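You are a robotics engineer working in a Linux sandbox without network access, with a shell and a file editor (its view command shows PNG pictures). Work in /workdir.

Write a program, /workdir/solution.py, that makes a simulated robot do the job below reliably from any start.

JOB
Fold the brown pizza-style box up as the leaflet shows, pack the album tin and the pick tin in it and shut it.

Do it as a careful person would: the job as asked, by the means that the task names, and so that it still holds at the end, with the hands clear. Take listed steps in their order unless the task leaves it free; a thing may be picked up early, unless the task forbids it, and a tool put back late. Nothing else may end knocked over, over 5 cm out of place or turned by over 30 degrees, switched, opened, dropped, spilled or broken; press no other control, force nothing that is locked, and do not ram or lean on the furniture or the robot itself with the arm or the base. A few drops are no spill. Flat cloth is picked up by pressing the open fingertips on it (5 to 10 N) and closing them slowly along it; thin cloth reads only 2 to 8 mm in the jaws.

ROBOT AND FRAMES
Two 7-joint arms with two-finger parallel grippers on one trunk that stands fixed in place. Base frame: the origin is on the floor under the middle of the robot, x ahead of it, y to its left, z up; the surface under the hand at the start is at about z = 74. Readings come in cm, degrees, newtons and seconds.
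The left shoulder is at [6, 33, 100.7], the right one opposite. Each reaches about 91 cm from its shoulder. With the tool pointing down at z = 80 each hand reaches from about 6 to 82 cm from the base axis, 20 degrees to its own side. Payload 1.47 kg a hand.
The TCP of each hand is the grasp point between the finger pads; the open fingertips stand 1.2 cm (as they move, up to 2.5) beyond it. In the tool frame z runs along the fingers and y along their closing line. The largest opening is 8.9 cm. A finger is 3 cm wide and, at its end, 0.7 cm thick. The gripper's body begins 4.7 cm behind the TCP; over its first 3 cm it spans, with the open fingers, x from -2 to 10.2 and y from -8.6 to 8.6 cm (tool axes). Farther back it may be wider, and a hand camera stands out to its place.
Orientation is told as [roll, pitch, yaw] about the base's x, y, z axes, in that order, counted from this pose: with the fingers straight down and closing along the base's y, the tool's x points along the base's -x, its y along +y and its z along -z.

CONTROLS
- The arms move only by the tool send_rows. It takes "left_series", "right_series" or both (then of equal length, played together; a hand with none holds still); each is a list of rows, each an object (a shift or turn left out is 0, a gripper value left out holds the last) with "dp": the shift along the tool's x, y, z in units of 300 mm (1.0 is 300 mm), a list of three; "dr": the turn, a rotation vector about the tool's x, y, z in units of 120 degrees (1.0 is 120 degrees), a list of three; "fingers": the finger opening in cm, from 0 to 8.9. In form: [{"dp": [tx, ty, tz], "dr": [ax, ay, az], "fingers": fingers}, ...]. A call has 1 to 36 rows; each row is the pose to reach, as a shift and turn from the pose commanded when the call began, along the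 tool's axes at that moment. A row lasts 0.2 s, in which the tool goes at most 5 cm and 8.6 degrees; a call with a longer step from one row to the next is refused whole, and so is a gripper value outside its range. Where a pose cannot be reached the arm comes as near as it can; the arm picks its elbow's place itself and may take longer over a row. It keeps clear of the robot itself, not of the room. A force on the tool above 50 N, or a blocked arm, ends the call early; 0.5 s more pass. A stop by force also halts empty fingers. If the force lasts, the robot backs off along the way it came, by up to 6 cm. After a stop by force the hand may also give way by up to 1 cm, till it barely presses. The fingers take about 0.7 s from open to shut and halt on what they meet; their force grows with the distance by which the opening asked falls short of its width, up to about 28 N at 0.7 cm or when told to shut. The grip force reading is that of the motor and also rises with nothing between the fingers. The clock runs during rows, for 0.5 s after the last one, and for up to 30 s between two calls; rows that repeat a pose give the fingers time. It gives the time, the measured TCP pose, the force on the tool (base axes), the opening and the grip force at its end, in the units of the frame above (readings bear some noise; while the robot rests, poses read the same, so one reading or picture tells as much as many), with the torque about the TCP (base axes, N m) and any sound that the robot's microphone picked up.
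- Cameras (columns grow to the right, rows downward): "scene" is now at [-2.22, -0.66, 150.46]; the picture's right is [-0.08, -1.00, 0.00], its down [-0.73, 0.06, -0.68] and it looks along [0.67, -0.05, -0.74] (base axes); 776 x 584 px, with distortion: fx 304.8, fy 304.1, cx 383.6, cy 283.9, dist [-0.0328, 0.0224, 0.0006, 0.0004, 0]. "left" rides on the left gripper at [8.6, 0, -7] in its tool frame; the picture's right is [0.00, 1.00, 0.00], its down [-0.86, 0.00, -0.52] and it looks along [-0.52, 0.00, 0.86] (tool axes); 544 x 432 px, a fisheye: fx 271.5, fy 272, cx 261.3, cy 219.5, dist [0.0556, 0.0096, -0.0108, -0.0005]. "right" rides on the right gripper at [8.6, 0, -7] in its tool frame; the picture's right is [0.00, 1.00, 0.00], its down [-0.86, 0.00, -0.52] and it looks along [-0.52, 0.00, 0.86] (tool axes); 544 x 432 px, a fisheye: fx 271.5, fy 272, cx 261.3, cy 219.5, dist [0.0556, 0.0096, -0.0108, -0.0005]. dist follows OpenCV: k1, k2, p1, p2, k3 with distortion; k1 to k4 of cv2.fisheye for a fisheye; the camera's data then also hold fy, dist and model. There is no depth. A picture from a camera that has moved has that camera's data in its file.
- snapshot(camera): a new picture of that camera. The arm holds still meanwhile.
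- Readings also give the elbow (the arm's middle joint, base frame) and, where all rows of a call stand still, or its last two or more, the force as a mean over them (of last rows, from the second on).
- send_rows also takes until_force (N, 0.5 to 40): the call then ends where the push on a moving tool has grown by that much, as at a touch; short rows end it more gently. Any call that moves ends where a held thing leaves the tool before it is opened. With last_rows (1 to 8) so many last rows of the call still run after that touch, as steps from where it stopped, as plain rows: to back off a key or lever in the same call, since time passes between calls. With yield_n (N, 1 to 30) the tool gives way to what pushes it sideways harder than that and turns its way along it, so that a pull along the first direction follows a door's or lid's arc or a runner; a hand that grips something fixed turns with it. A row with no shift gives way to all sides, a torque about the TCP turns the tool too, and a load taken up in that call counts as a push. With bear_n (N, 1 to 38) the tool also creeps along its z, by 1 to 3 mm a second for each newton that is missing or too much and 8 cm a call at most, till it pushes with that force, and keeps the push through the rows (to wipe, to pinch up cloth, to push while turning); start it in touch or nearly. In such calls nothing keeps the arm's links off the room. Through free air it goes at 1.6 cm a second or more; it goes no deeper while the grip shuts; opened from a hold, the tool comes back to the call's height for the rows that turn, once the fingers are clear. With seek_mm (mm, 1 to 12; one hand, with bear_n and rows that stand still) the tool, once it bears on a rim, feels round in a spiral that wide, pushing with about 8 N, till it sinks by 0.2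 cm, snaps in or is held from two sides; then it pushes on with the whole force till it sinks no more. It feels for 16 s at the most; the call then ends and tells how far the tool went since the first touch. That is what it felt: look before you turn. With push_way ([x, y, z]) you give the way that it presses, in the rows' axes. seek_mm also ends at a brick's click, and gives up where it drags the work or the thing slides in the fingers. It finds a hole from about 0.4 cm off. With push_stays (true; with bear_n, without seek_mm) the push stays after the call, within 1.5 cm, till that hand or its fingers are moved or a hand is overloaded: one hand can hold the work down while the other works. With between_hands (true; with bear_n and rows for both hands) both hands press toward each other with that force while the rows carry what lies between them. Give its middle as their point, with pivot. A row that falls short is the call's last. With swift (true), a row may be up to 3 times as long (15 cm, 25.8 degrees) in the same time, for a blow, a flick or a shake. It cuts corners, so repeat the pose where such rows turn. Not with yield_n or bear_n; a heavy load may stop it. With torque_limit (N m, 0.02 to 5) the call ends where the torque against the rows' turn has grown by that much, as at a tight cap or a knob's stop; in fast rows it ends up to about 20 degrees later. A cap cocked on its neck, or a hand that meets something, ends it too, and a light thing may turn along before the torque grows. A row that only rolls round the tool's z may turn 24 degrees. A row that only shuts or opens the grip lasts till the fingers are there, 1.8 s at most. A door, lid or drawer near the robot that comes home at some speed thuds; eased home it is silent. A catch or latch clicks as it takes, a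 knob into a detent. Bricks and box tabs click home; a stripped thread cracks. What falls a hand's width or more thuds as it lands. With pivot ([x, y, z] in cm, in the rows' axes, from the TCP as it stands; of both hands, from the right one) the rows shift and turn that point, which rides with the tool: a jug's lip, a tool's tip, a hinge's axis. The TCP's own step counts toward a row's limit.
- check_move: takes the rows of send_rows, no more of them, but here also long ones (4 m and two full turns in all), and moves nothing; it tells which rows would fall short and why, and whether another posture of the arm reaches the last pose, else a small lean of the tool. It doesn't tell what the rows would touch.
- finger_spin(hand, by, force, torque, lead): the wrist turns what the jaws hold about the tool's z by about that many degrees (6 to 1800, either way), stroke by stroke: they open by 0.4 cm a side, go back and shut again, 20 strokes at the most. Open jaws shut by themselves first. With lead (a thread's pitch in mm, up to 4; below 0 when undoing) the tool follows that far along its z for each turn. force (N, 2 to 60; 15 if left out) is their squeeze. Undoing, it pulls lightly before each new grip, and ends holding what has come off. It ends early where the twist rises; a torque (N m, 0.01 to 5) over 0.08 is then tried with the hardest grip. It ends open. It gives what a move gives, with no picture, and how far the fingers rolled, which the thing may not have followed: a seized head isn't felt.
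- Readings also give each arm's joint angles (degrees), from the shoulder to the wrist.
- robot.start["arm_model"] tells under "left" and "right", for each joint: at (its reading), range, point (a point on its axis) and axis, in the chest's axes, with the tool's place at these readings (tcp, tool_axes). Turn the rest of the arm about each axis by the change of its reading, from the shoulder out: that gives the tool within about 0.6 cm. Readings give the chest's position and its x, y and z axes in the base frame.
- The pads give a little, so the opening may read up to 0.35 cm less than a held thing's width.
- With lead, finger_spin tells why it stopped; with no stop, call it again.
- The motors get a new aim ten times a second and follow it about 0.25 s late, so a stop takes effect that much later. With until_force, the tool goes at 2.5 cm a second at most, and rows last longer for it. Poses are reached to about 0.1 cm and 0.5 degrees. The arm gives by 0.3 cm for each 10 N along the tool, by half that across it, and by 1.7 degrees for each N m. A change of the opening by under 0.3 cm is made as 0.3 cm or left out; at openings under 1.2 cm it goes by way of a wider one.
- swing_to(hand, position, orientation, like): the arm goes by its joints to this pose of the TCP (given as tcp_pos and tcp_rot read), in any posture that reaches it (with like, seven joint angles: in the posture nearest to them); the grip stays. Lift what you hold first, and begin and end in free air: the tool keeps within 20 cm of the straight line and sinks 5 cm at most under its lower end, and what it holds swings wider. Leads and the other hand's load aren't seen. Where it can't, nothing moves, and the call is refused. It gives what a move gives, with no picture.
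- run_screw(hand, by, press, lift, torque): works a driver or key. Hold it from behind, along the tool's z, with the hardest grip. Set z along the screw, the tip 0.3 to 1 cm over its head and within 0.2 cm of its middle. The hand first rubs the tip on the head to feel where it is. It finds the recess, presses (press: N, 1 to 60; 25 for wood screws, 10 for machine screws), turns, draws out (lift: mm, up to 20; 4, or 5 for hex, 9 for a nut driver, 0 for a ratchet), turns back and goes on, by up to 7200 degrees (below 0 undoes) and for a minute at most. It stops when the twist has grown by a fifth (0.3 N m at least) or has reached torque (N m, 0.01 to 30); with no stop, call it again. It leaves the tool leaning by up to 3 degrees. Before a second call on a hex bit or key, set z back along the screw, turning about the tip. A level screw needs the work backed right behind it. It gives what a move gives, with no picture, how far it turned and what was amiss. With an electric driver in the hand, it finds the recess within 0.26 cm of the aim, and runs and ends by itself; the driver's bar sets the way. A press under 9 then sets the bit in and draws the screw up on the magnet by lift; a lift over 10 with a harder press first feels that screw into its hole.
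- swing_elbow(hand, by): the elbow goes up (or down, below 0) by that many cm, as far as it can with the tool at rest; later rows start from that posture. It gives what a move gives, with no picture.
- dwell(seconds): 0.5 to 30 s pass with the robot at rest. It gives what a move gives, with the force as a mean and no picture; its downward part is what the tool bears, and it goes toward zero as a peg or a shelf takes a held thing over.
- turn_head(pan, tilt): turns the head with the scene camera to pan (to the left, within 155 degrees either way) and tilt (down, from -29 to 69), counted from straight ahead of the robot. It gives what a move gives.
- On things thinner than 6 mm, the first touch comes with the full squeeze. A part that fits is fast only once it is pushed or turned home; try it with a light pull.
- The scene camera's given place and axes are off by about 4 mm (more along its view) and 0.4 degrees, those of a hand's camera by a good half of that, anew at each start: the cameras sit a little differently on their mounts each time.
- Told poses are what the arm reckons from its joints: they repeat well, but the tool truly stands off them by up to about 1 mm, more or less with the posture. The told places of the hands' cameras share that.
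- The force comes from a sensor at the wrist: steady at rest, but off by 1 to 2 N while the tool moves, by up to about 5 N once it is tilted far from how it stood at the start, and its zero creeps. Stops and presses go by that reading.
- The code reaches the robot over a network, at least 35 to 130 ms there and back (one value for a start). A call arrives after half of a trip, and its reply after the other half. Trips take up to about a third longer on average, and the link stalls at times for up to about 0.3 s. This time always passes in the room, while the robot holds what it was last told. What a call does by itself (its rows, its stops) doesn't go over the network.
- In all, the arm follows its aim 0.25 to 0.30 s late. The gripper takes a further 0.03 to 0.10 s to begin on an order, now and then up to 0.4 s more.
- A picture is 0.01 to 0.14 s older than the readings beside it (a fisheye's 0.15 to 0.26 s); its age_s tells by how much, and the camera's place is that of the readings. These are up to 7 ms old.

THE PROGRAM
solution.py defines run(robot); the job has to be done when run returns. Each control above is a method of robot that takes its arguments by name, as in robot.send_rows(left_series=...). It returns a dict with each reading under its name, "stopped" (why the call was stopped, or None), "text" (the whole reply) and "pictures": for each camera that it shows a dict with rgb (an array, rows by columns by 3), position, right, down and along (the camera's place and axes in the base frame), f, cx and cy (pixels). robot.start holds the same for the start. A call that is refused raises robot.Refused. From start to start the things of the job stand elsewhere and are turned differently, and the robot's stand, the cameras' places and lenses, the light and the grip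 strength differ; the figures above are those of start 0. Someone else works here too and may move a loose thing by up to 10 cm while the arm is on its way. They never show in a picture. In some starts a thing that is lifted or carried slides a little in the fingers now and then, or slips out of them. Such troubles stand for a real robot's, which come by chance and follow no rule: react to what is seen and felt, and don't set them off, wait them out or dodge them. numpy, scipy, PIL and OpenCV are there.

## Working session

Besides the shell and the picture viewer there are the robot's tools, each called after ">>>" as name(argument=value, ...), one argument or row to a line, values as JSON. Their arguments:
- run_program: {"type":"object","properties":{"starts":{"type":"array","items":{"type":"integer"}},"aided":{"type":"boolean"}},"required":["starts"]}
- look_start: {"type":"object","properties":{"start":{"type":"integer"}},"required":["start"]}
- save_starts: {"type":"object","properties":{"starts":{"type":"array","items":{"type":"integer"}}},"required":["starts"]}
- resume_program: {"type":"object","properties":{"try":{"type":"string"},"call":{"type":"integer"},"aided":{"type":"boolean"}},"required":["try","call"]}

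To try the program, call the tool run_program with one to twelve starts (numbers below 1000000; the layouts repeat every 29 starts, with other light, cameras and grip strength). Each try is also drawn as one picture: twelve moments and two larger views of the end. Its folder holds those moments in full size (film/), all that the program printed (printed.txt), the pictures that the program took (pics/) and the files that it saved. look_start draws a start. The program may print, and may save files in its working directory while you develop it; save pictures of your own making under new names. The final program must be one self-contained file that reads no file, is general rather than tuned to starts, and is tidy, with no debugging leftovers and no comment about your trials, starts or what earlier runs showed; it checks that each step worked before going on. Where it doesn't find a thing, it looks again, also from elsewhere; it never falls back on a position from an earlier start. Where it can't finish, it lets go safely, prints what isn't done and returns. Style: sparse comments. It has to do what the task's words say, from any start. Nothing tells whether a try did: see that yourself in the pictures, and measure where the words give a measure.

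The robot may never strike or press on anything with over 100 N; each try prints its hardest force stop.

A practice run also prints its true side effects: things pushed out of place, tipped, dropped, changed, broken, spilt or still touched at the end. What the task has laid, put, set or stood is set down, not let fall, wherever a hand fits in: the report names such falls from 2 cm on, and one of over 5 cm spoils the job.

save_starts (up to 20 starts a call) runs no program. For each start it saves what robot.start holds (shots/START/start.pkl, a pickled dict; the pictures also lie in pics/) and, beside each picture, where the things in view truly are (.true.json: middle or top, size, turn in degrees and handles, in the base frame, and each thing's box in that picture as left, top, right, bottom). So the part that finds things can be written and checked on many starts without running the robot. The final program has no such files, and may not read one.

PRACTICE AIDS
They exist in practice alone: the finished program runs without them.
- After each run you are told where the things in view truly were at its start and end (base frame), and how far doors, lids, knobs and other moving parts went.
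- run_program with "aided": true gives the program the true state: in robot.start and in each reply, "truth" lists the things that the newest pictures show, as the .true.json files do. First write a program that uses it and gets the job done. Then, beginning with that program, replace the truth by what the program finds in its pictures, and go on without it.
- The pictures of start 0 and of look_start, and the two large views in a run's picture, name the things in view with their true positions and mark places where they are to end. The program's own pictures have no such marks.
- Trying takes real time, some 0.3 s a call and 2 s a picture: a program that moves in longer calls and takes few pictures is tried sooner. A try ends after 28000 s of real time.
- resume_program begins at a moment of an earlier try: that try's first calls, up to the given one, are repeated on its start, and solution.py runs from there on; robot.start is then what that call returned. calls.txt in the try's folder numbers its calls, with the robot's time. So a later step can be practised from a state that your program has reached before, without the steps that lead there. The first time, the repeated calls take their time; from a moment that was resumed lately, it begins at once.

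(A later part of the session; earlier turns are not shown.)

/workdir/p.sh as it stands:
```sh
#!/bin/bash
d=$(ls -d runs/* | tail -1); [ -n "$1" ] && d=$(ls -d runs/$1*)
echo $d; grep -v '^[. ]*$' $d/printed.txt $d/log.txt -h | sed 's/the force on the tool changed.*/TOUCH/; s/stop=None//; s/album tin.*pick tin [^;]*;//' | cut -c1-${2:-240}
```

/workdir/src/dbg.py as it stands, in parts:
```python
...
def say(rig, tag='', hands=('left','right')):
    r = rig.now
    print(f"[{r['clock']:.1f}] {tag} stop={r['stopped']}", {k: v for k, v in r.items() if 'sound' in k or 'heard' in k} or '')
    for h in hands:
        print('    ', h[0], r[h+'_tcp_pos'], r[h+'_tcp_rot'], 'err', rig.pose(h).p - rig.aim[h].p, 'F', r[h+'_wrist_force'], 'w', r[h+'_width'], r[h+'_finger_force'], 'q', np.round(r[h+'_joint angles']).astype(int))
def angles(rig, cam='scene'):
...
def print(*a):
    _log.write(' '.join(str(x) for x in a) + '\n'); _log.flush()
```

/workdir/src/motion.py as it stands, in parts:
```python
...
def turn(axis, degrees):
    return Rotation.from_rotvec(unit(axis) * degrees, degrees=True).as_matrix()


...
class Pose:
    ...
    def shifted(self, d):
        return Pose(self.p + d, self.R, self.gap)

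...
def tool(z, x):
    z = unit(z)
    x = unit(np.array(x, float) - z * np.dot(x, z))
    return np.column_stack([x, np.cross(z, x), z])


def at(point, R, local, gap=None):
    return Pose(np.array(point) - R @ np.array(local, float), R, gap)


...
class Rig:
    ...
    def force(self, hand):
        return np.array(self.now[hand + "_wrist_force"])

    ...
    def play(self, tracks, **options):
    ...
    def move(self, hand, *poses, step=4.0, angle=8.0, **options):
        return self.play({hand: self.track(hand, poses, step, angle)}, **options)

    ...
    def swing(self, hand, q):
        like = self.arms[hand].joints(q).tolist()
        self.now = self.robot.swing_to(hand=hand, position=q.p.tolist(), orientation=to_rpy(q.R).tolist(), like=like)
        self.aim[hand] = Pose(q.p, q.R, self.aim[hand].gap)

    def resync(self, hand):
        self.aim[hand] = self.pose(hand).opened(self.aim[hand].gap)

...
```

View /workdir/v1.png

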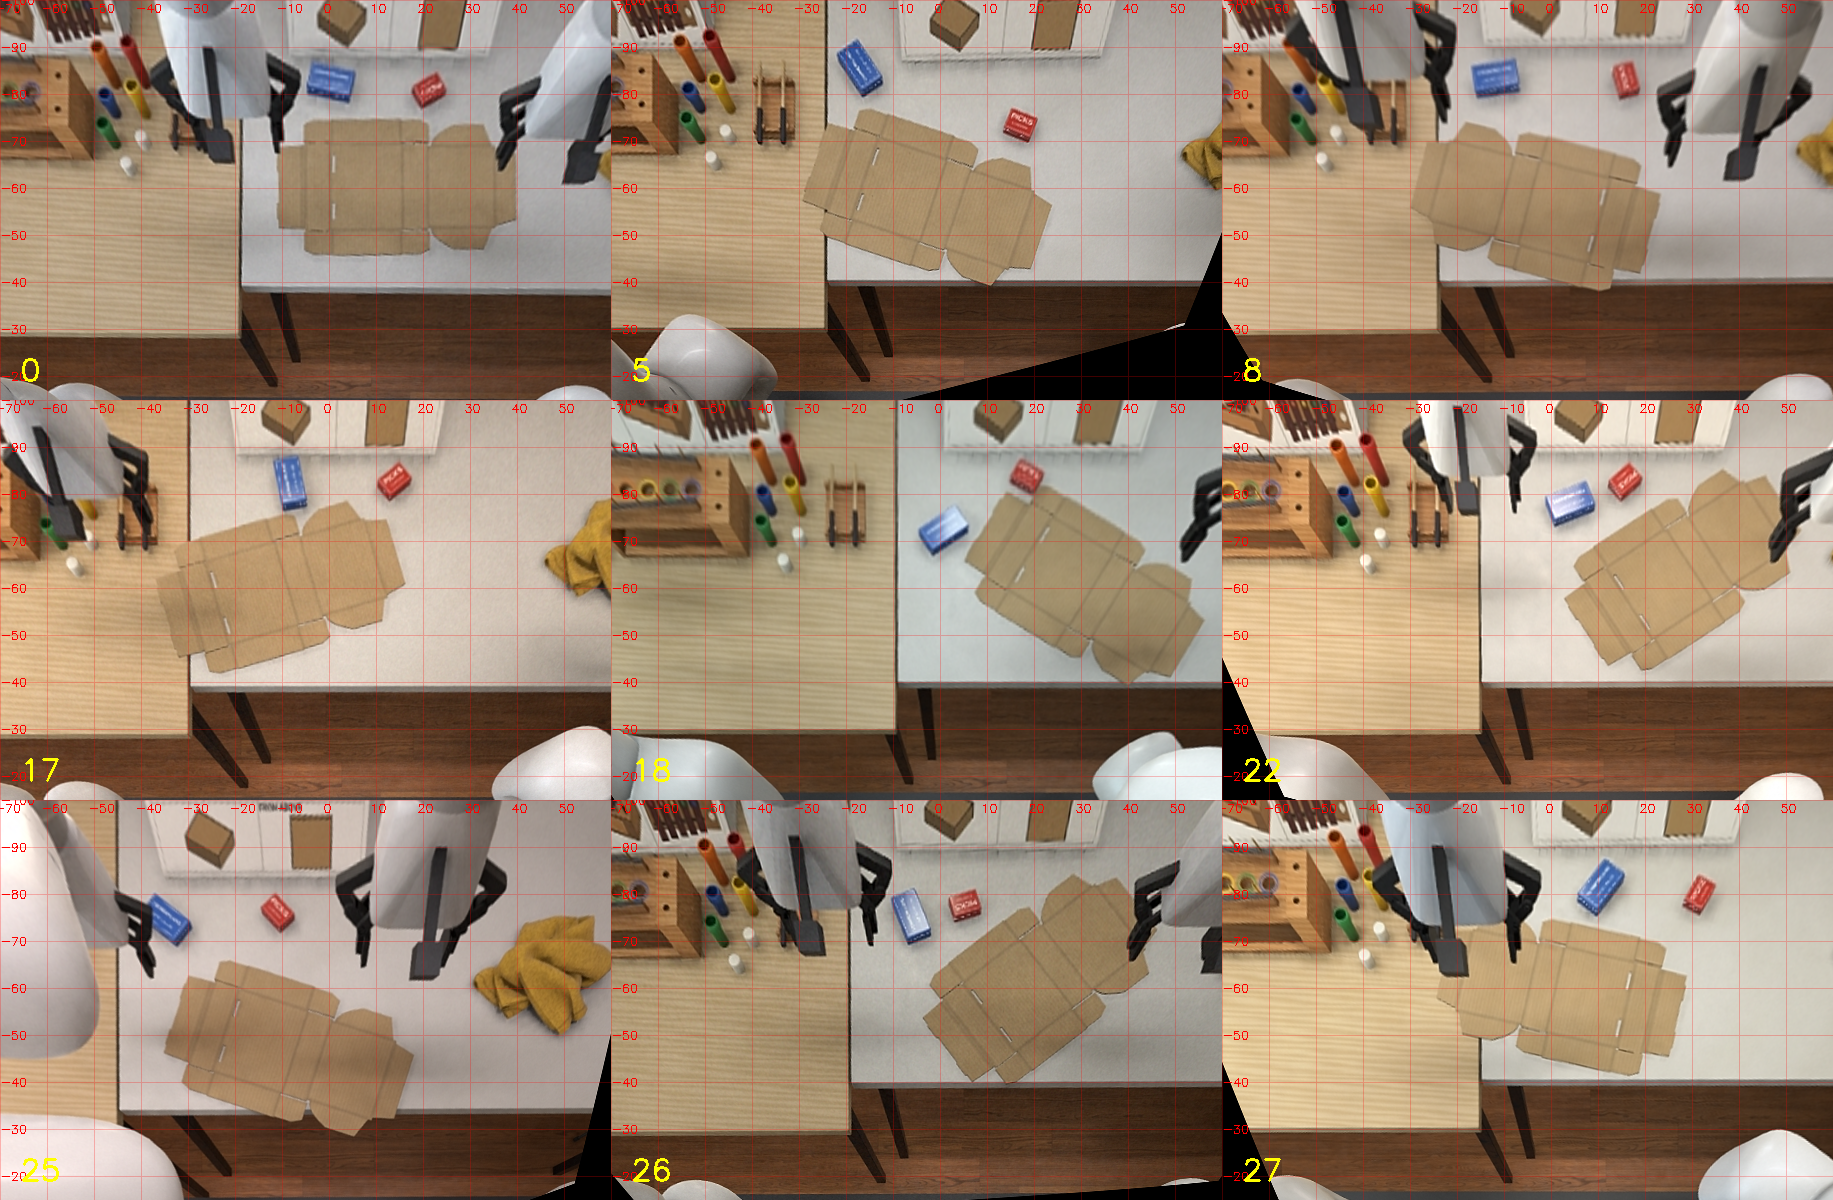

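```bash
cd /workdir; cat >> src/dbg.py <<'EOF'
def true_frame(rig, cam='scene'):
    T = {t['name'].replace('brown pizza-style box', '').strip(): t for t in angles(rig, cam)}
    c = np.array(T['']['centre']); yaw = T['']['yaw'] + 180
    for n, t in T.items():
        if n in ('back wall', 'lid', 'front wall', 'inner wall', 'lid flap'):
            a = np.array(t['axis']) * (1 if n in ('front wall', 'inner wall') else -1); yaw = np.degrees(np.arctan2(a[1], a[0])); break
    return np.array([c[0], c[1], 74.0]), turn(Z, yaw)
EOF
cat > e2.py <<'EOF'

def run(robot):
    rig = Rig(robot)
    O = np.array([61.17, -7.5, 74.0]); B = turn(Z, 0.7)
    W = lambda u, v, z: O + B @ np.array([u, v, z])
    RL = tool(-Z, X); R = tool([0.707, 0, -0.707], X)
    rig.swing('left', Pose([55, 10, 98], RL))
    rig.swing('right', Pose([35, -30, 92], R)); say(rig)
    rig.move('left', at(W(2, -3, 0.9), RL, [0, 0, 1.2], 8.9))
    rig.play({'left': [rig.aim['left']] * 4}, bear_n=8); say(rig, 'hold', ['left']); rig.resync('left')
    rig.move('left', rig.aim['left'].shifted([-12.5, 0, 0]), step=1.5, bear_n=8); say(rig, 'dragged', ['left']); rig.resync('left')
    rig.move('left', rig.aim['left'].shifted([0, 0, 3]))
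    O, B = true_frame(rig, 'left')
    RL = tool([0, -0.45, -1], X)
    rig.move('left', at(W(3, 4, 0.9), RL, [0, 0, 2.5], 0.0))
    rig.play({'left': [rig.aim['left']] * 5}, bear_n=15, push_stays=True, push_way=(RL.T @ -Z).tolist()); say(rig, 'hold', ['left'])
    tip = np.array([1.47, 0, 2.45])
    def arc(t, r=4.2, off=0.15):
        t = np.radians(t)
        return at(W(-9.2 - r * np.cos(t) - off * np.sin(t), -2, 0.15 + r * np.sin(t) - off * np.cos(t)), R, tip, 0.0)
    rig.move('right', arc(0).shifted([-4, 0, 4]), arc(0).shifted([-4, 0, -1.5]), arc(0).shifted([0, 0, -1.5])); say(rig, 'under', ['right'])
    last = -10
    for top in (30, 60, 90, 110, 130, 150, 170):
        rig.play({'right': [arc(t) for t in np.arange(last, top + 1, 5)] + [arc(top)] * 3}); print(top, rig.force('right'), rig.now['stopped']); angles(rig, 'right')
        last = max(top - 70, -10)
        rig.play({'right': [arc(t) for t in np.arange(top, last - 1, -10)]}); angles(rig, 'right')
    robot.dwell(seconds=10); angles(rig, 'right')
EOF
cat src/motion.py src/dbg.py e2.py > solution.py
```

```text
(no output)
```

>>> run_program(
  starts=[0],
  aided=true,
)

```text
start 0: the program ran to its end; ended at 81 s after 40 calls; force stops 1, the hardest at 54 N; side effects: mailer is still touched; mailer right side is still touched; picture: runs/013_start0/film.png
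truly, at the start (base frame, cm): brown pizza-style box middle [61.2, -7.5, 74.1], turned -179.0 degrees; album tin middle [82.6, 0.3, 74.9], turned -102.0 degrees; brown pizza-style box inside top [61.2, -7.6, 74.3], turned -179.0 degrees; pick tin middle [81.2, -20.4, 74.8], turned 120.0 degrees; brown pizza-style box right lid wing middle [50.7, -28.1, 74.1], turned to 0.0 degrees (shut 90.0, open 0.0); brown pizza-style box right back ear middle [49.5, -17.9, 74.1], turned to 0.0 degrees (shut 90.0, open 0.0); brown pizza-style box right front ear middle [49.2, 2.6, 74.1], turned to -0.0 degrees (shut 90.0, open 0.0); brown pizza-style box lid middle [61.4, -27.6, 74.1], turned to 0.0 degrees (shut 90.0, open 0.0); brown pizza-style box inner wall middle [61.0, 8.8, 74.1], turned to -0.0 degrees (shut 90.0, open 0.0); brown pizza-style box wall top middle [61.0, 5.8, 74.1], turned to -0.0 degrees (shut 90.0, open 0.0); brown pizza-style box lid flap middle [61.5, -36.9, 74.1], turned to 0.0 degrees (shut 90.0, open 0.0); brown pizza-style box front wall middle [61.0, 2.9, 74.1], turned to -0.0 degrees (shut 90.0, open 0.0); brown pizza-style box back wall middle [61.3, -17.8, 74.1], turned to -0.0 degrees (shut 90.0, open 0.0); brown pizza-style box right side middle [49.3, -7.6, 74.1], turned to -0.0 degrees (shut 90.0, open 0.0); brown pizza-style box left lid wing middle [72.1, -27.8, 74.1], turned to 0.0 degrees (shut 90.0, open 0.0); brown pizza-style box left front ear middle [72.8, 2.9, 74.1], turned to -0.0 degrees (shut 90.0, open 0.0)
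truly, at the end (base frame, cm): brown pizza-style box middle [52.6, -7.7, 74.1], turned -175.0 degrees; album tin middle [82.6, 0.3, 74.9], turned -102.0 degrees; brown pizza-style box inside top [52.6, -7.8, 74.3], turned -175.0 degrees; pick tin middle [81.2, -20.4, 74.8], turned 120.0 degrees; brown pizza-style box right side middle [43.0, -8.5, 76.8], turned to 79.0 degrees (shut 90.0, open 0.0); brown pizza-style box front wall middle [51.7, 2.6, 74.2], turned to 0.1 degrees (shut 90.0, open 0.0); brown pizza-style box wall top middle [51.4, 5.6, 74.2], turned to 0.0 degrees (shut 90.0, open 0.0); brown pizza-style box right back ear middle [43.9, -18.8, 76.7], turned to -1.3 degrees (shut 90.0, open 0.0); brown pizza-style box left side middle [64.4, -6.6, 74.2], turned to 0.3 degrees (shut 90.0, open 0.0); brown pizza-style box left front ear middle [63.4, 3.6, 74.2], turned to 0.1 degrees (shut 90.0, open 0.0); brown pizza-style box inner wall middle [51.2, 8.5, 74.2], turned to 0.0 degrees (shut 90.0, open 0.0); brown pizza-style box right front ear middle [42.0, 1.7, 76.7], turned to -1.3 degrees (shut 90.0, open 0.0); brown pizza-style box back wall middle [53.5, -18.0, 74.1], turned to 0.0 degrees (shut 90.0, open 0.0); brown pizza-style box left back ear middle [65.3, -16.8, 74.2], turned to 0.3 degrees (shut 90.0, open 0.0); brown pizza-style box right lid wing middle [43.8, -29.0, 74.2], turned to 0.1 degrees (shut 90.0, open 0.0); brown pizza-style box lid middle [54.4, -27.7, 74.1], turned to -0.0 degrees (shut 90.0, open 0.0)
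truly, parts that move: brown pizza-style box right lid wing turns from 90 (shut) to 0 (open) degrees: 0 at the start, 0 to 0.1 on the way, 0.1 at the end; brown pizza-style box right back ear turns from 90 (shut) to 0 (open) degrees: 0 at the start, -3 to 0.2 on the way, -1.3 at the end; brown pizza-style box right front ear turns from 90 (shut) to 0 (open) degrees: -0 at the start, -3 to -0 on the way, -1.3 at the end; brown pizza-style box lid turns from 90 (shut) to 0 (open) degrees: 0 at the start, -0.1 to 0 on the way, -0 at the end; brown pizza-style box inner wall turns from 90 (shut) to 0 (open) degrees: -0 at the start, -0 to -0 on the way, 0 at the end; brown pizza-style box wall top turns from 90 (shut) to 0 (open) degrees: -0 at the start, -0 to -0 on the way, 0 at the end; brown pizza-style box lid flap turns from 90 (shut) to 0 (open) degrees: 0 at the start, 0 to 0 on the way, 0 at the end; brown pizza-style box front wall turns from 90 (shut) to 0 (open) degrees: -0 at the start, -0 to 0.1 on the way, 0.1 at the end
```

```bash
cd /workdir; sed -i 's/| cut -c1/| sed -E "s\/ [a-z ]+=-?0(;|$)\/\/g" | cut -c1/' p.sh; ./p.sh "" 170
```

```text
runs/013_start0
[9.9]   
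     l [55.03, 10.01, 98.02] [-0.2, -0.1, 180.0] err [0.03 0.01 0.02] F [0.0, 0.0, -0.2] w 8.87 0.0 q [26 13  0 98  0 69 25]
     r [34.94, -29.99, 91.98] [0.1, 45.0, -179.9] err [-0.06  0.01 -0.02] F [-0.2, -0.3, 0.6] w 8.87 0.0 q [ -39  -53   16  175 -110  -31  101]
[13.6] hold  
     l [63.29, -10.56, 75.55] [0.0, 0.2, 180.0] err [ 0.08 -0.08 -0.55] F [-2.2, 1.3, 7.2] w 8.91 0.3 q [37 72  2 38 -2 70 38]
[15.9] dragged  
     l [51.12, -10.57, 75.4] [0.2, 0.4, -179.9] err [ 0.33 -0.01 -0.15] F [2.8, 0.5, 8.8] w 9.04 3.2 q [42 45  2 87 -2 47 46]
   TRUTH BOX [51.2, -7.6, 74.1] -176.0 t0;
[20.6] hold  
     l [54.1, -2.5, 76.61] [24.6, 0.3, 179.7] err [ 0.19 -0.13 -0.57] F [-4.2, 2.9, 14.8] w 0.0 22.6 q [ 12  37  22 110  21  25  10]
[23.6] under  
     r [35.11, -10.51, 73.14] [0.1, 44.8, -180.0] err [-0.09  0.02 -0.05] F [-0.3, -0.3, 0.7] w 0.0 22.6 q [  -6   23   54  156 -120   54  156]
30 [-2.1 -2.  -2.8] None
   TRUTH BOX [51.5, -7.8, 74.1] -176.0 t0;  right side=28;
   TRUTH BOX [51.6, -7.8, 74.1] -176.0 t0;  right side=11;
60 [-4.1 -1.1  0.5] None
   TRUTH BOX [51.6, -7.8, 74.1] -176.0 t0;  right side=50;
   TRUTH BOX [51.6, -7.8, 74.1] -176.0 t0;  right side=23;
90 [-3.9 -0.3  1.3] None
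   TRUTH BOX [51.7, -7.8, 74.1] -175.0 t0;  right side=79;
   TRUTH BOX [51.7, -7.8, 74.1] -175.0 t0;  right side=40;
110 [-3.2 -0.1  2.1] None
   TRUTH BOX [51.7, -7.8, 74.1] -175.0 t0;  right side=100;
   TRUTH BOX [51.7, -7.8, 74.1] -175.0 t0;  right side=51;
130 [-1.9 -0.1  3.3] None
   TRUTH BOX [51.7, -7.9, 74.1] -175.0 t0;  right side=121;
   TRUTH BOX [51.7, -7.9, 74.1] -175.0 t0;  right side=63;
150 [-9.2 -4.9 18.7] None
   TRUTH BOX [51.7, -7.8, 74.1] -175.0 t0;  right side=136; right back ear=-3; right front ear=-3;
   TRUTH BOX [51.7, -7.8, 74.1] -175.0 t0;  right side=73; right back ear=-1; right front ear=-1;
170 [-2.  -1.2  6. ] stopped in row 19 (right hand): the force on the tool passed its limit at 54 N (the readings are from after the stop); the commanded pose is now the 
   TRUTH BOX [52.0, -7.8, 74.1] -175.0 t0;  right side=135; right back ear=-1; right front ear=-1;
   NOTE ['stops so far: 1, the hardest at 54 N']
   TRUTH BOX [52.6, -7.7, 74.1] -175.0 t0;  right side=79; right back ear=-1; right front ear=-1;
   TRUTH BOX [52.6, -7.7, 74.1] -175.0 t0;  right side=79; right back ear=-1; right front ear=-1;
```

```bash
cd /workdir; python3 - <<'EOF'
s=open('e2.py').read()
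i=s.index("    last = -10")
s=s[:i]+'''    last = -10
    for top, hold in ((100, 0), (100, 0), (100, 0), (100, 5), (100, 20), (130, 0), (130, 0), (130, 10), (130, 30)):
        rig.play({'right': [arc(t) for t in np.arange(last, top + 1, 10)] + [arc(top)] * 3}); print(top, hold, rig.force('right'), rig.now['stopped']); angles(rig, 'right')
        if hold: print(robot.dwell(seconds=hold)['right_wrist_force'])
        last = 40
        rig.play({'right': [arc(t) for t in np.arange(top, last - 1, -10)]}); angles(rig, 'right')
    robot.dwell(seconds=20); angles(rig, 'right')
'''
open('e2.py','w').write(s)
EOF
cat src/motion.py src/dbg.py e2.py > solution.py
```

```text
(no output)
```

>>> run_program(
  starts=[0],
  aided=true,
)

```text
start 0: the program ran to its end; ended at 159 s after 52 calls; force stops 0; side effects: mailer is still touched; picture: runs/014_start0/film.png
truly, at the start (base frame, cm): brown pizza-style box middle [61.2, -7.5, 74.1], turned -179.0 degrees; album tin middle [82.6, 0.3, 74.9], turned -102.0 degrees; brown pizza-style box inside top [61.2, -7.6, 74.3], turned -179.0 degrees; pick tin middle [81.2, -20.4, 74.8], turned 120.0 degrees; brown pizza-style box right lid wing middle [50.7, -28.1, 74.1], turned to 0.0 degrees (shut 90.0, open 0.0); brown pizza-style box right back ear middle [49.5, -17.9, 74.1], turned to 0.0 degrees (shut 90.0, open 0.0); brown pizza-style box right front ear middle [49.2, 2.6, 74.1], turned to -0.0 degrees (shut 90.0, open 0.0); brown pizza-style box lid middle [61.4, -27.6, 74.1], turned to 0.0 degrees (shut 90.0, open 0.0); brown pizza-style box inner wall middle [61.0, 8.8, 74.1], turned to -0.0 degrees (shut 90.0, open 0.0); brown pizza-style box wall top middle [61.0, 5.8, 74.1],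 turned to -0.0 degrees (shut 90.0, open 0.0); brown pizza-style box lid flap middle [61.5, -36.9, 74.1], turned to 0.0 degrees (shut 90.0, open 0.0); brown pizza-style box front wall middle [61.0, 2.9, 74.1], turned to -0.0 degrees (shut 90.0, open 0.0); brown pizza-style box back wall middle [61.3, -17.8, 74.1], turned to -0.0 degrees (shut 90.0, open 0.0); brown pizza-style box right side middle [49.3, -7.6, 74.1], turned to -0.0 degrees (shut 90.0, open 0.0); brown pizza-style box left lid wing middle [72.1, -27.8, 74.1], turned to 0.0 degrees (shut 90.0, open 0.0); brown pizza-style box left front ear middle [72.8, 2.9, 74.1], turned to -0.0 degrees (shut 90.0, open 0.0)
truly, at the end (base frame, cm): brown pizza-style box middle [51.9, -7.9, 74.1], turned -175.0 degrees; album tin middle [82.6, 0.3, 74.9], turned -102.0 degrees; brown pizza-style box inside top [51.9, -8.1, 74.3], turned -175.0 degrees; pick tin middle [81.2, -20.4, 74.8], turned 120.0 degrees; brown pizza-style box right side middle [41.9, -8.7, 76.7], turned to 71.1 degrees (shut 90.0, open 0.0); brown pizza-style box front wall middle [51.1, 2.4, 74.2], turned to 0.0 degrees (shut 90.0, open 0.0); brown pizza-style box wall top middle [50.8, 5.4, 74.2], turned to -0.0 degrees (shut 90.0, open 0.0); brown pizza-style box left side middle [63.7, -6.9, 74.2], turned to 0.2 degrees (shut 90.0, open 0.0); brown pizza-style box left front ear middle [62.8, 3.3, 74.2], turned to 0.1 degrees (shut 90.0, open 0.0); brown pizza-style box right back ear middle [42.8, -18.9, 76.7], turned to 0.2 degrees (shut 90.0, open 0.0); brown pizza-style box inner wall middle [50.6, 8.3, 74.2], turned to -0.0 degrees (shut 90.0, open 0.0); brown pizza-style box right front ear middle [41.1, 1.5, 76.7], turned to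 0.0 degrees (shut 90.0, open 0.0); brown pizza-style box back wall middle [52.7, -18.2, 74.1], turned to 0.0 degrees (shut 90.0, open 0.0); brown pizza-style box left back ear middle [64.5, -17.2, 74.2], turned to 0.1 degrees (shut 90.0, open 0.0); brown pizza-style box right lid wing middle [42.9, -29.1, 74.2], turned to 0.0 degrees (shut 90.0, open 0.0); brown pizza-style box lid middle [53.5, -27.9, 74.2], turned to -0.0 degrees (shut 90.0, open 0.0)
truly, parts that move: brown pizza-style box right lid wing turns from 90 (shut) to 0 (open) degrees: 0 at the start, 0 to 0.1 on the way, 0 at the end; brown pizza-style box right back ear turns from 90 (shut) to 0 (open) degrees: 0 at the start, 0 to 0.2 on the way, 0.2 at the end; brown pizza-style box right front ear turns from 90 (shut) to 0 (open) degrees: -0 at the start, -0 to -0 on the way, 0 at the end; brown pizza-style box lid turns from 90 (shut) to 0 (open) degrees: 0 at the start, 0 to 0 on the way, -0 at the end; brown pizza-style box inner wall turns from 90 (shut) to 0 (open) degrees: -0 at the start, -0 to -0 on the way, -0 at the end; brown pizza-style box wall top turns from 90 (shut) to 0 (open) degrees: -0 at the start, -0 to -0 on the way, -0 at the end; brown pizza-style box lid flap turns from 90 (shut) to 0 (open) degrees: 0 at the start, 0 to 0 on the way, 0 at the end; brown pizza-style box front wall turns from 90 (shut) to 0 (open) degrees: -0 at the start, -0 to 0.1 on the way, 0 at the end
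```

```bash
cd /workdir; ./p.sh "" 170 | tail -34
```

```text
[23.2] under  
     r [35.29, -10.51, 73.17] [0.3, 44.9, -179.6] err [-0.11  0.02 -0.02] F [-0.2, -0.5, 0.6] w 0.0 22.5 q [  -7   24   54  156 -120   55  155]
100 0 [-3.5 -0.6  1.9] None
   TRUTH BOX [51.8, -7.9, 74.1] -176.0 t0;  right side=89;
   TRUTH BOX [51.8, -7.9, 74.1] -176.0 t0;  right side=45;
100 0 [-3.3  0.1  1.7] None
   TRUTH BOX [51.8, -7.9, 74.1] -176.0 t0;  right side=90;
   TRUTH BOX [51.8, -7.9, 74.1] -176.0 t0;  right side=48;
100 0 [-3.1  0.   0.4] None
   TRUTH BOX [51.8, -7.9, 74.1] -176.0 t0;  right side=90;
   TRUTH BOX [51.8, -7.9, 74.1] -176.0 t0;  right side=50;
100 5 [-2.4 -1.2  1.5] None
   TRUTH BOX [51.8, -7.9, 74.1] -176.0 t0;  right side=90;
[-2.5, -0.3, 0.0]
   TRUTH BOX [51.9, -7.9, 74.1] -176.0 t0;  right side=52;
100 20 [-2.7 -0.2  1.9] None
   TRUTH BOX [51.9, -7.9, 74.1] -176.0 t0;  right side=90;
[-2.7, -0.5, -0.1]
   TRUTH BOX [51.9, -7.9, 74.1] -175.0 t0;  right side=52;
130 0 [-1.6 -1.   3. ] None
   TRUTH BOX [51.9, -7.9, 74.1] -175.0 t0;  right side=120;
   TRUTH BOX [51.9, -7.9, 74.1] -175.0 t0;  right side=62;
130 0 [-2.  0.  3.] None
   TRUTH BOX [51.9, -7.9, 74.1] -175.0 t0;  right side=121;
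   TRUTH BOX [51.9, -7.9, 74.1] -175.0 t0;  right side=66;
130 10 [-1.2 -1.   2.6] None
   TRUTH BOX [51.9, -7.9, 74.1] -175.0 t0;  right side=121;
[-1.2, -0.9, 2.2]
   TRUTH BOX [51.9, -7.9, 74.1] -175.0 t0;  right side=71;
130 30 [-1.  -0.8  2.5] None
   TRUTH BOX [51.9, -7.9, 74.1] -175.0 t0;  right side=121;
[-1.4, -0.3, 2.1]
   TRUTH BOX [51.9, -7.9, 74.1] -175.0 t0;  right side=71;
   TRUTH BOX [51.9, -7.9, 74.1] -175.0 t0;  right side=71;
```

```bash
cd /workdir; cat > e2.py <<'EOF'

def run(robot):
    rig = Rig(robot)
    O = np.array([61.17, -7.5, 74.0]); B = turn(Z, 0.7)
    W = lambda u, v, z: O + B @ np.array([u, v, z])
    RL = tool(-Z, X); R = tool([0.6, 0.3, -0.707], X)
    rig.swing('left', Pose([55, 10, 98], RL))
    rig.swing('right', Pose([38, -30, 90], R)); say(rig)
    for force, step in ((8, 0.5), (15, 2), (4, 1), (8, 1)):
        d = min(5, O[0] - 48)
        if d < 0.5: break
        rig.move('left', at(W(0, -4, 0.9), RL, [0, 0, 1.2], 8.9))
        rig.play({'left': [rig.aim['left']] * 4}, bear_n=force); rig.resync('left')
        rig.move('left', rig.aim['left'].shifted([-d, 0, 0]), step=step, bear_n=force); say(rig, f'dragged {d} {force} {step}', ['left']); rig.resync('left')
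        rig.move('left', rig.aim['left'].shifted([0, 0, 3]))
        O, B = true_frame(rig, 'scene')
    RL = tool([0, -0.55, -1], X)
    def hold(u, v):
        rig.move('left', rig.aim['left'].shifted([0, 0, 6])); rig.resync('left')
        rig.move('left', at(W(u, v, 6), RL, [0, 0, 2.5], 0.0), at(W(u, v, 0.9), RL, [0, 0, 2.5], 0.0))
        rig.play({'left': [rig.aim['left']] * 5}, bear_n=15, push_stays=True, push_way=(RL.T @ -Z).tolist()); say(rig, 'hold', ['left']); rig.resync('left')
    hold(3, -15)
    tip = np.array([1.47, 0, 2.45])
    R = tool([0.707, 0, -0.707], X)
    def arc(t, u, v, r, off=0.15):
        t = np.radians(t)
        return at(W(u - r * np.cos(t) - off * np.sin(t), v, 0.15 + r * np.sin(t) - off * np.cos(t)), R, tip, 0.0)
    def fold(u, v, r, tops):
        a = arc(0, u, v, r)
        rig.move('right', a.shifted([-4, 0, 8]), a.shifted([-4, 0, -1.5]), a.shifted([0, 0, -1.5])); say(rig, 'under', ['right'])
        rig.play({'right': [arc(t, u, v, r) for t in np.arange(-10, tops[0] + 1, 10)]})
        for t in tops:
            rig.play({'right': [arc(t, u, v, r)] * 3}); print(t, rig.force('right')); angles(rig, 'right')
            if np.linalg.norm(rig.force('right')) > 10: break
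        robot.dwell(seconds=5)
        rig.play({'right': [arc(t, u, v, r) for t in np.arange(t, 50, -10)]}); angles(rig, 'right')
        rig.move('right', rig.aim['right'].shifted([-3, 0, 6]))
    fold(-8.7, -22, 3.4, (120, 135, 145, 155, 165, 175, 185))
    hold(3, 3)
    fold(-9.2, -2, 4.2, (130, 140, 145, 150, 155, 160, 165))
    O, B = true_frame(rig, 'right')
    # back ear, pushed round by an upright finger
    s = np.radians(77); up = np.array([-np.cos(s), 0, np.sin(s)]); inn = np.array([np.sin(s), 0, np.cos(s)])
    R = tool(-Z, [0.7, -0.7, 0]); tip = np.array([0, 0, 2.45])
    def ear(t, r=4.0, off=1.6):
        t = np.radians(t)
        d = -Y * np.cos(t) + inn * np.sin(t); n = -Y * np.sin(t) - inn * np.cos(t)
        p = np.array([-9.2, -7.3, 0.15]) + up * 2.5 + r * d + off * n
        return at(W(p[0], p[1], 1.5), R, tip, 0.0)
    rig.move('right', ear(-15).shifted([0, 0, 8]), ear(-15))
    last = -15
    for t in (45, 90, 120, 135, 150, 165, 180):
        rig.play({'right': [ear(x) for x in np.arange(last, t + 1, 7.5)] + [ear(t)] * 2}); print('ear', t, rig.force('right')); angles(rig, 'right'); last = t
        if np.linalg.norm(rig.force('right')) > 8: break
    robot.dwell(seconds=5)
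    rig.play({'right': [ear(x) for x in np.arange(last, 50, -10)]}); angles(rig, 'right')
    rig.move('right', rig.aim['right'].shifted([0, 0, 12])); angles(rig, 'right')
EOF
cat src/motion.py src/dbg.py e2.py > solution.py
```

```text
(no output)
```

>>> run_program(
  starts=[0],
  aided=true,
)

```text
start 0: the program crashed; ended at 4 s after 2 calls; force stops 0; side effects: none; picture: runs/015_start0/film.png
truly, at the start (base frame, cm): brown pizza-style box middle [61.2, -7.5, 74.1], turned -179.0 degrees; album tin middle [82.6, 0.3, 74.9], turned -102.0 degrees; brown pizza-style box inside top [61.2, -7.6, 74.3], turned -179.0 degrees; pick tin middle [81.2, -20.4, 74.8], turned 120.0 degrees; brown pizza-style box right lid wing middle [50.7, -28.1, 74.1], turned to 0.0 degrees (shut 90.0, open 0.0); brown pizza-style box right back ear middle [49.5, -17.9, 74.1], turned to 0.0 degrees (shut 90.0, open 0.0); brown pizza-style box right front ear middle [49.2, 2.6, 74.1], turned to -0.0 degrees (shut 90.0, open 0.0); brown pizza-style box lid middle [61.4, -27.6, 74.1], turned to 0.0 degrees (shut 90.0, open 0.0); brown pizza-style box inner wall middle [61.0, 8.8, 74.1], turned to -0.0 degrees (shut 90.0, open 0.0); brown pizza-style box wall top middle [61.0, 5.8, 74.1], turned to -0.0 degrees (shut 90.0, open 0.0); brown pizza-style box lid flap middle [61.5, -36.9, 74.1], turned to 0.0 degrees (shut 90.0, open 0.0); brown pizza-style box front wall middle [61.0, 2.9, 74.1], turned to -0.0 degrees (shut 90.0, open 0.0); brown pizza-style box back wall middle [61.3, -17.8, 74.1], turned to -0.0 degrees (shut 90.0, open 0.0); brown pizza-style box right side middle [49.3, -7.6, 74.1], turned to -0.0 degrees (shut 90.0, open 0.0); brown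 pizza-style box left lid wing middle [72.1, -27.8, 74.1], turned to 0.0 degrees (shut 90.0, open 0.0); brown pizza-style box left front ear middle [72.8, 2.9, 74.1], turned to -0.0 degrees (shut 90.0, open 0.0)
truly, at the end (base frame, cm): brown pizza-style box middle [61.2, -7.5, 74.1], turned -179.0 degrees; album tin middle [82.6, 0.3, 74.9], turned -102.0 degrees; brown pizza-style box inside top [61.2, -7.6, 74.3], turned -179.0 degrees; pick tin middle [81.2, -20.4, 74.8], turned 120.0 degrees; brown pizza-style box inner wall middle [61.0, 8.8, 74.1], turned to -0.0 degrees (shut 90.0, open 0.0); brown pizza-style box wall top middle [61.0, 5.8, 74.1], turned to -0.0 degrees (shut 90.0, open 0.0); brown pizza-style box right front ear middle [49.2, 2.6, 74.1], turned to -0.0 degrees (shut 90.0, open 0.0); brown pizza-style box front wall middle [61.0, 2.9, 74.1], turned to -0.0 degrees (shut 90.0, open 0.0); brown pizza-style box right lid wing middle [50.7, -28.1, 74.1], turned to 0.0 degrees (shut 90.0, open 0.0); brown pizza-style box right back ear middle [49.5, -17.9, 74.1], turned to 0.0 degrees (shut 90.0, open 0.0); brown pizza-style box right side middle [49.3, -7.6, 74.1], turned to -0.0 degrees (shut 90.0, open 0.0); brown pizza-style box left front ear middle [72.8, 2.9, 74.1], turned to -0.0 degrees (shut 90.0, open 0.0); brown pizza-style box lid middle [61.4, -27.6, 74.1], turned to 0.0 degrees (shut 90.0, open 0.0); brown pizza-style box lid flap middle [61.5, -36.9, 74.1], turned to 0.0 degrees (shut 90.0, open 0.0); mallet stick middle [75.8, 27.6, 75.9], turned -90.0 degrees; brown pizza-style box back wall middle [61.3, -17.8, 74.1], turned to -0.0 degrees (shut 90.0, open 0.0)
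truly, parts that move: brown pizza-style box right lid wing turns from 90 (shut) to 0 (open) degrees: 0 at the start, 0 to 0 on the way, 0 at the end; brown pizza-style box right back ear turns from 90 (shut) to 0 (open) degrees: 0 at the start, 0 to 0 on the way, 0 at the end; brown pizza-style box right front ear turns from 90 (shut) to 0 (open) degrees: -0 at the start, -0 to -0 on the way, -0 at the end; brown pizza-style box lid turns from 90 (shut) to 0 (open) degrees: 0 at the start, 0 to 0 on the way, 0 at the end; brown pizza-style box inner wall turns from 90 (shut) to 0 (open) degrees: -0 at the start, -0 to -0 on the way, -0 at the end; brown pizza-style box wall top turns from 90 (shut) to 0 (open) degrees: -0 at the start, -0 to -0 on the way, -0 at the end; brown pizza-style box lid flap turns from 90 (shut) to 0 (open) degrees: 0 at the start, 0 to 0 on the way, 0 at the end; brown pizza-style box front wall turns from 90 (shut) to 0 (open) degrees: -0 at the start, -0 to -0 on the way, -0 at the end
Traceback (most recent call last):
  File "solution.py", line 186, in run
    rig.swing('right', Pose([38, -30, 90], R)); say(rig)
    ~~~~~~~~~^^^^^^^^^^^^^^^^^^^^^^^^^^^^^^^^^
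  File "solution.py", line 141, in swing
    self.now = self.robot.swing_to(hand=hand, position=q.p.tolist(), orientation=to_rpy(q.R).tolist(), like=like)
               ~~~~~~~~~~~~~~~~~~~^^^^^^^^^^^^^^^^^^^^^^^^^^^^^^^^^^^^^^^^^^^^^^^^^^^^^^^^^^^^^^^^^^^^^^^^^^^^^^^
Refused: it found no way there; nothing moved
```

```bash
cd /workdir; ./p.sh "" 170
```

```text
runs/015_start0
Traceback (most recent call last):
  File "solution.py", line 186, in run
    rig.swing('right', Pose([38, -30, 90], R)); say(rig)
    ~~~~~~~~~^^^^^^^^^^^^^^^^^^^^^^^^^^^^^^^^^
  File "solution.py", line 141, in swing
    self.now = self.robot.swing_to(hand=hand, position=q.p.tolist(), orientation=to_rpy(q.R).tolist(), like=like)
               ~~~~~~~~~~~~~~~~~~~^^^^^^^^^^^^^^^^^^^^^^^^^^^^^^^^^^^^^^^^^^^^^^^^^^^^^^^^^^^^^^^^^^^^^^^^^^^^^^^
Refused: it found no way there; nothing moved
```

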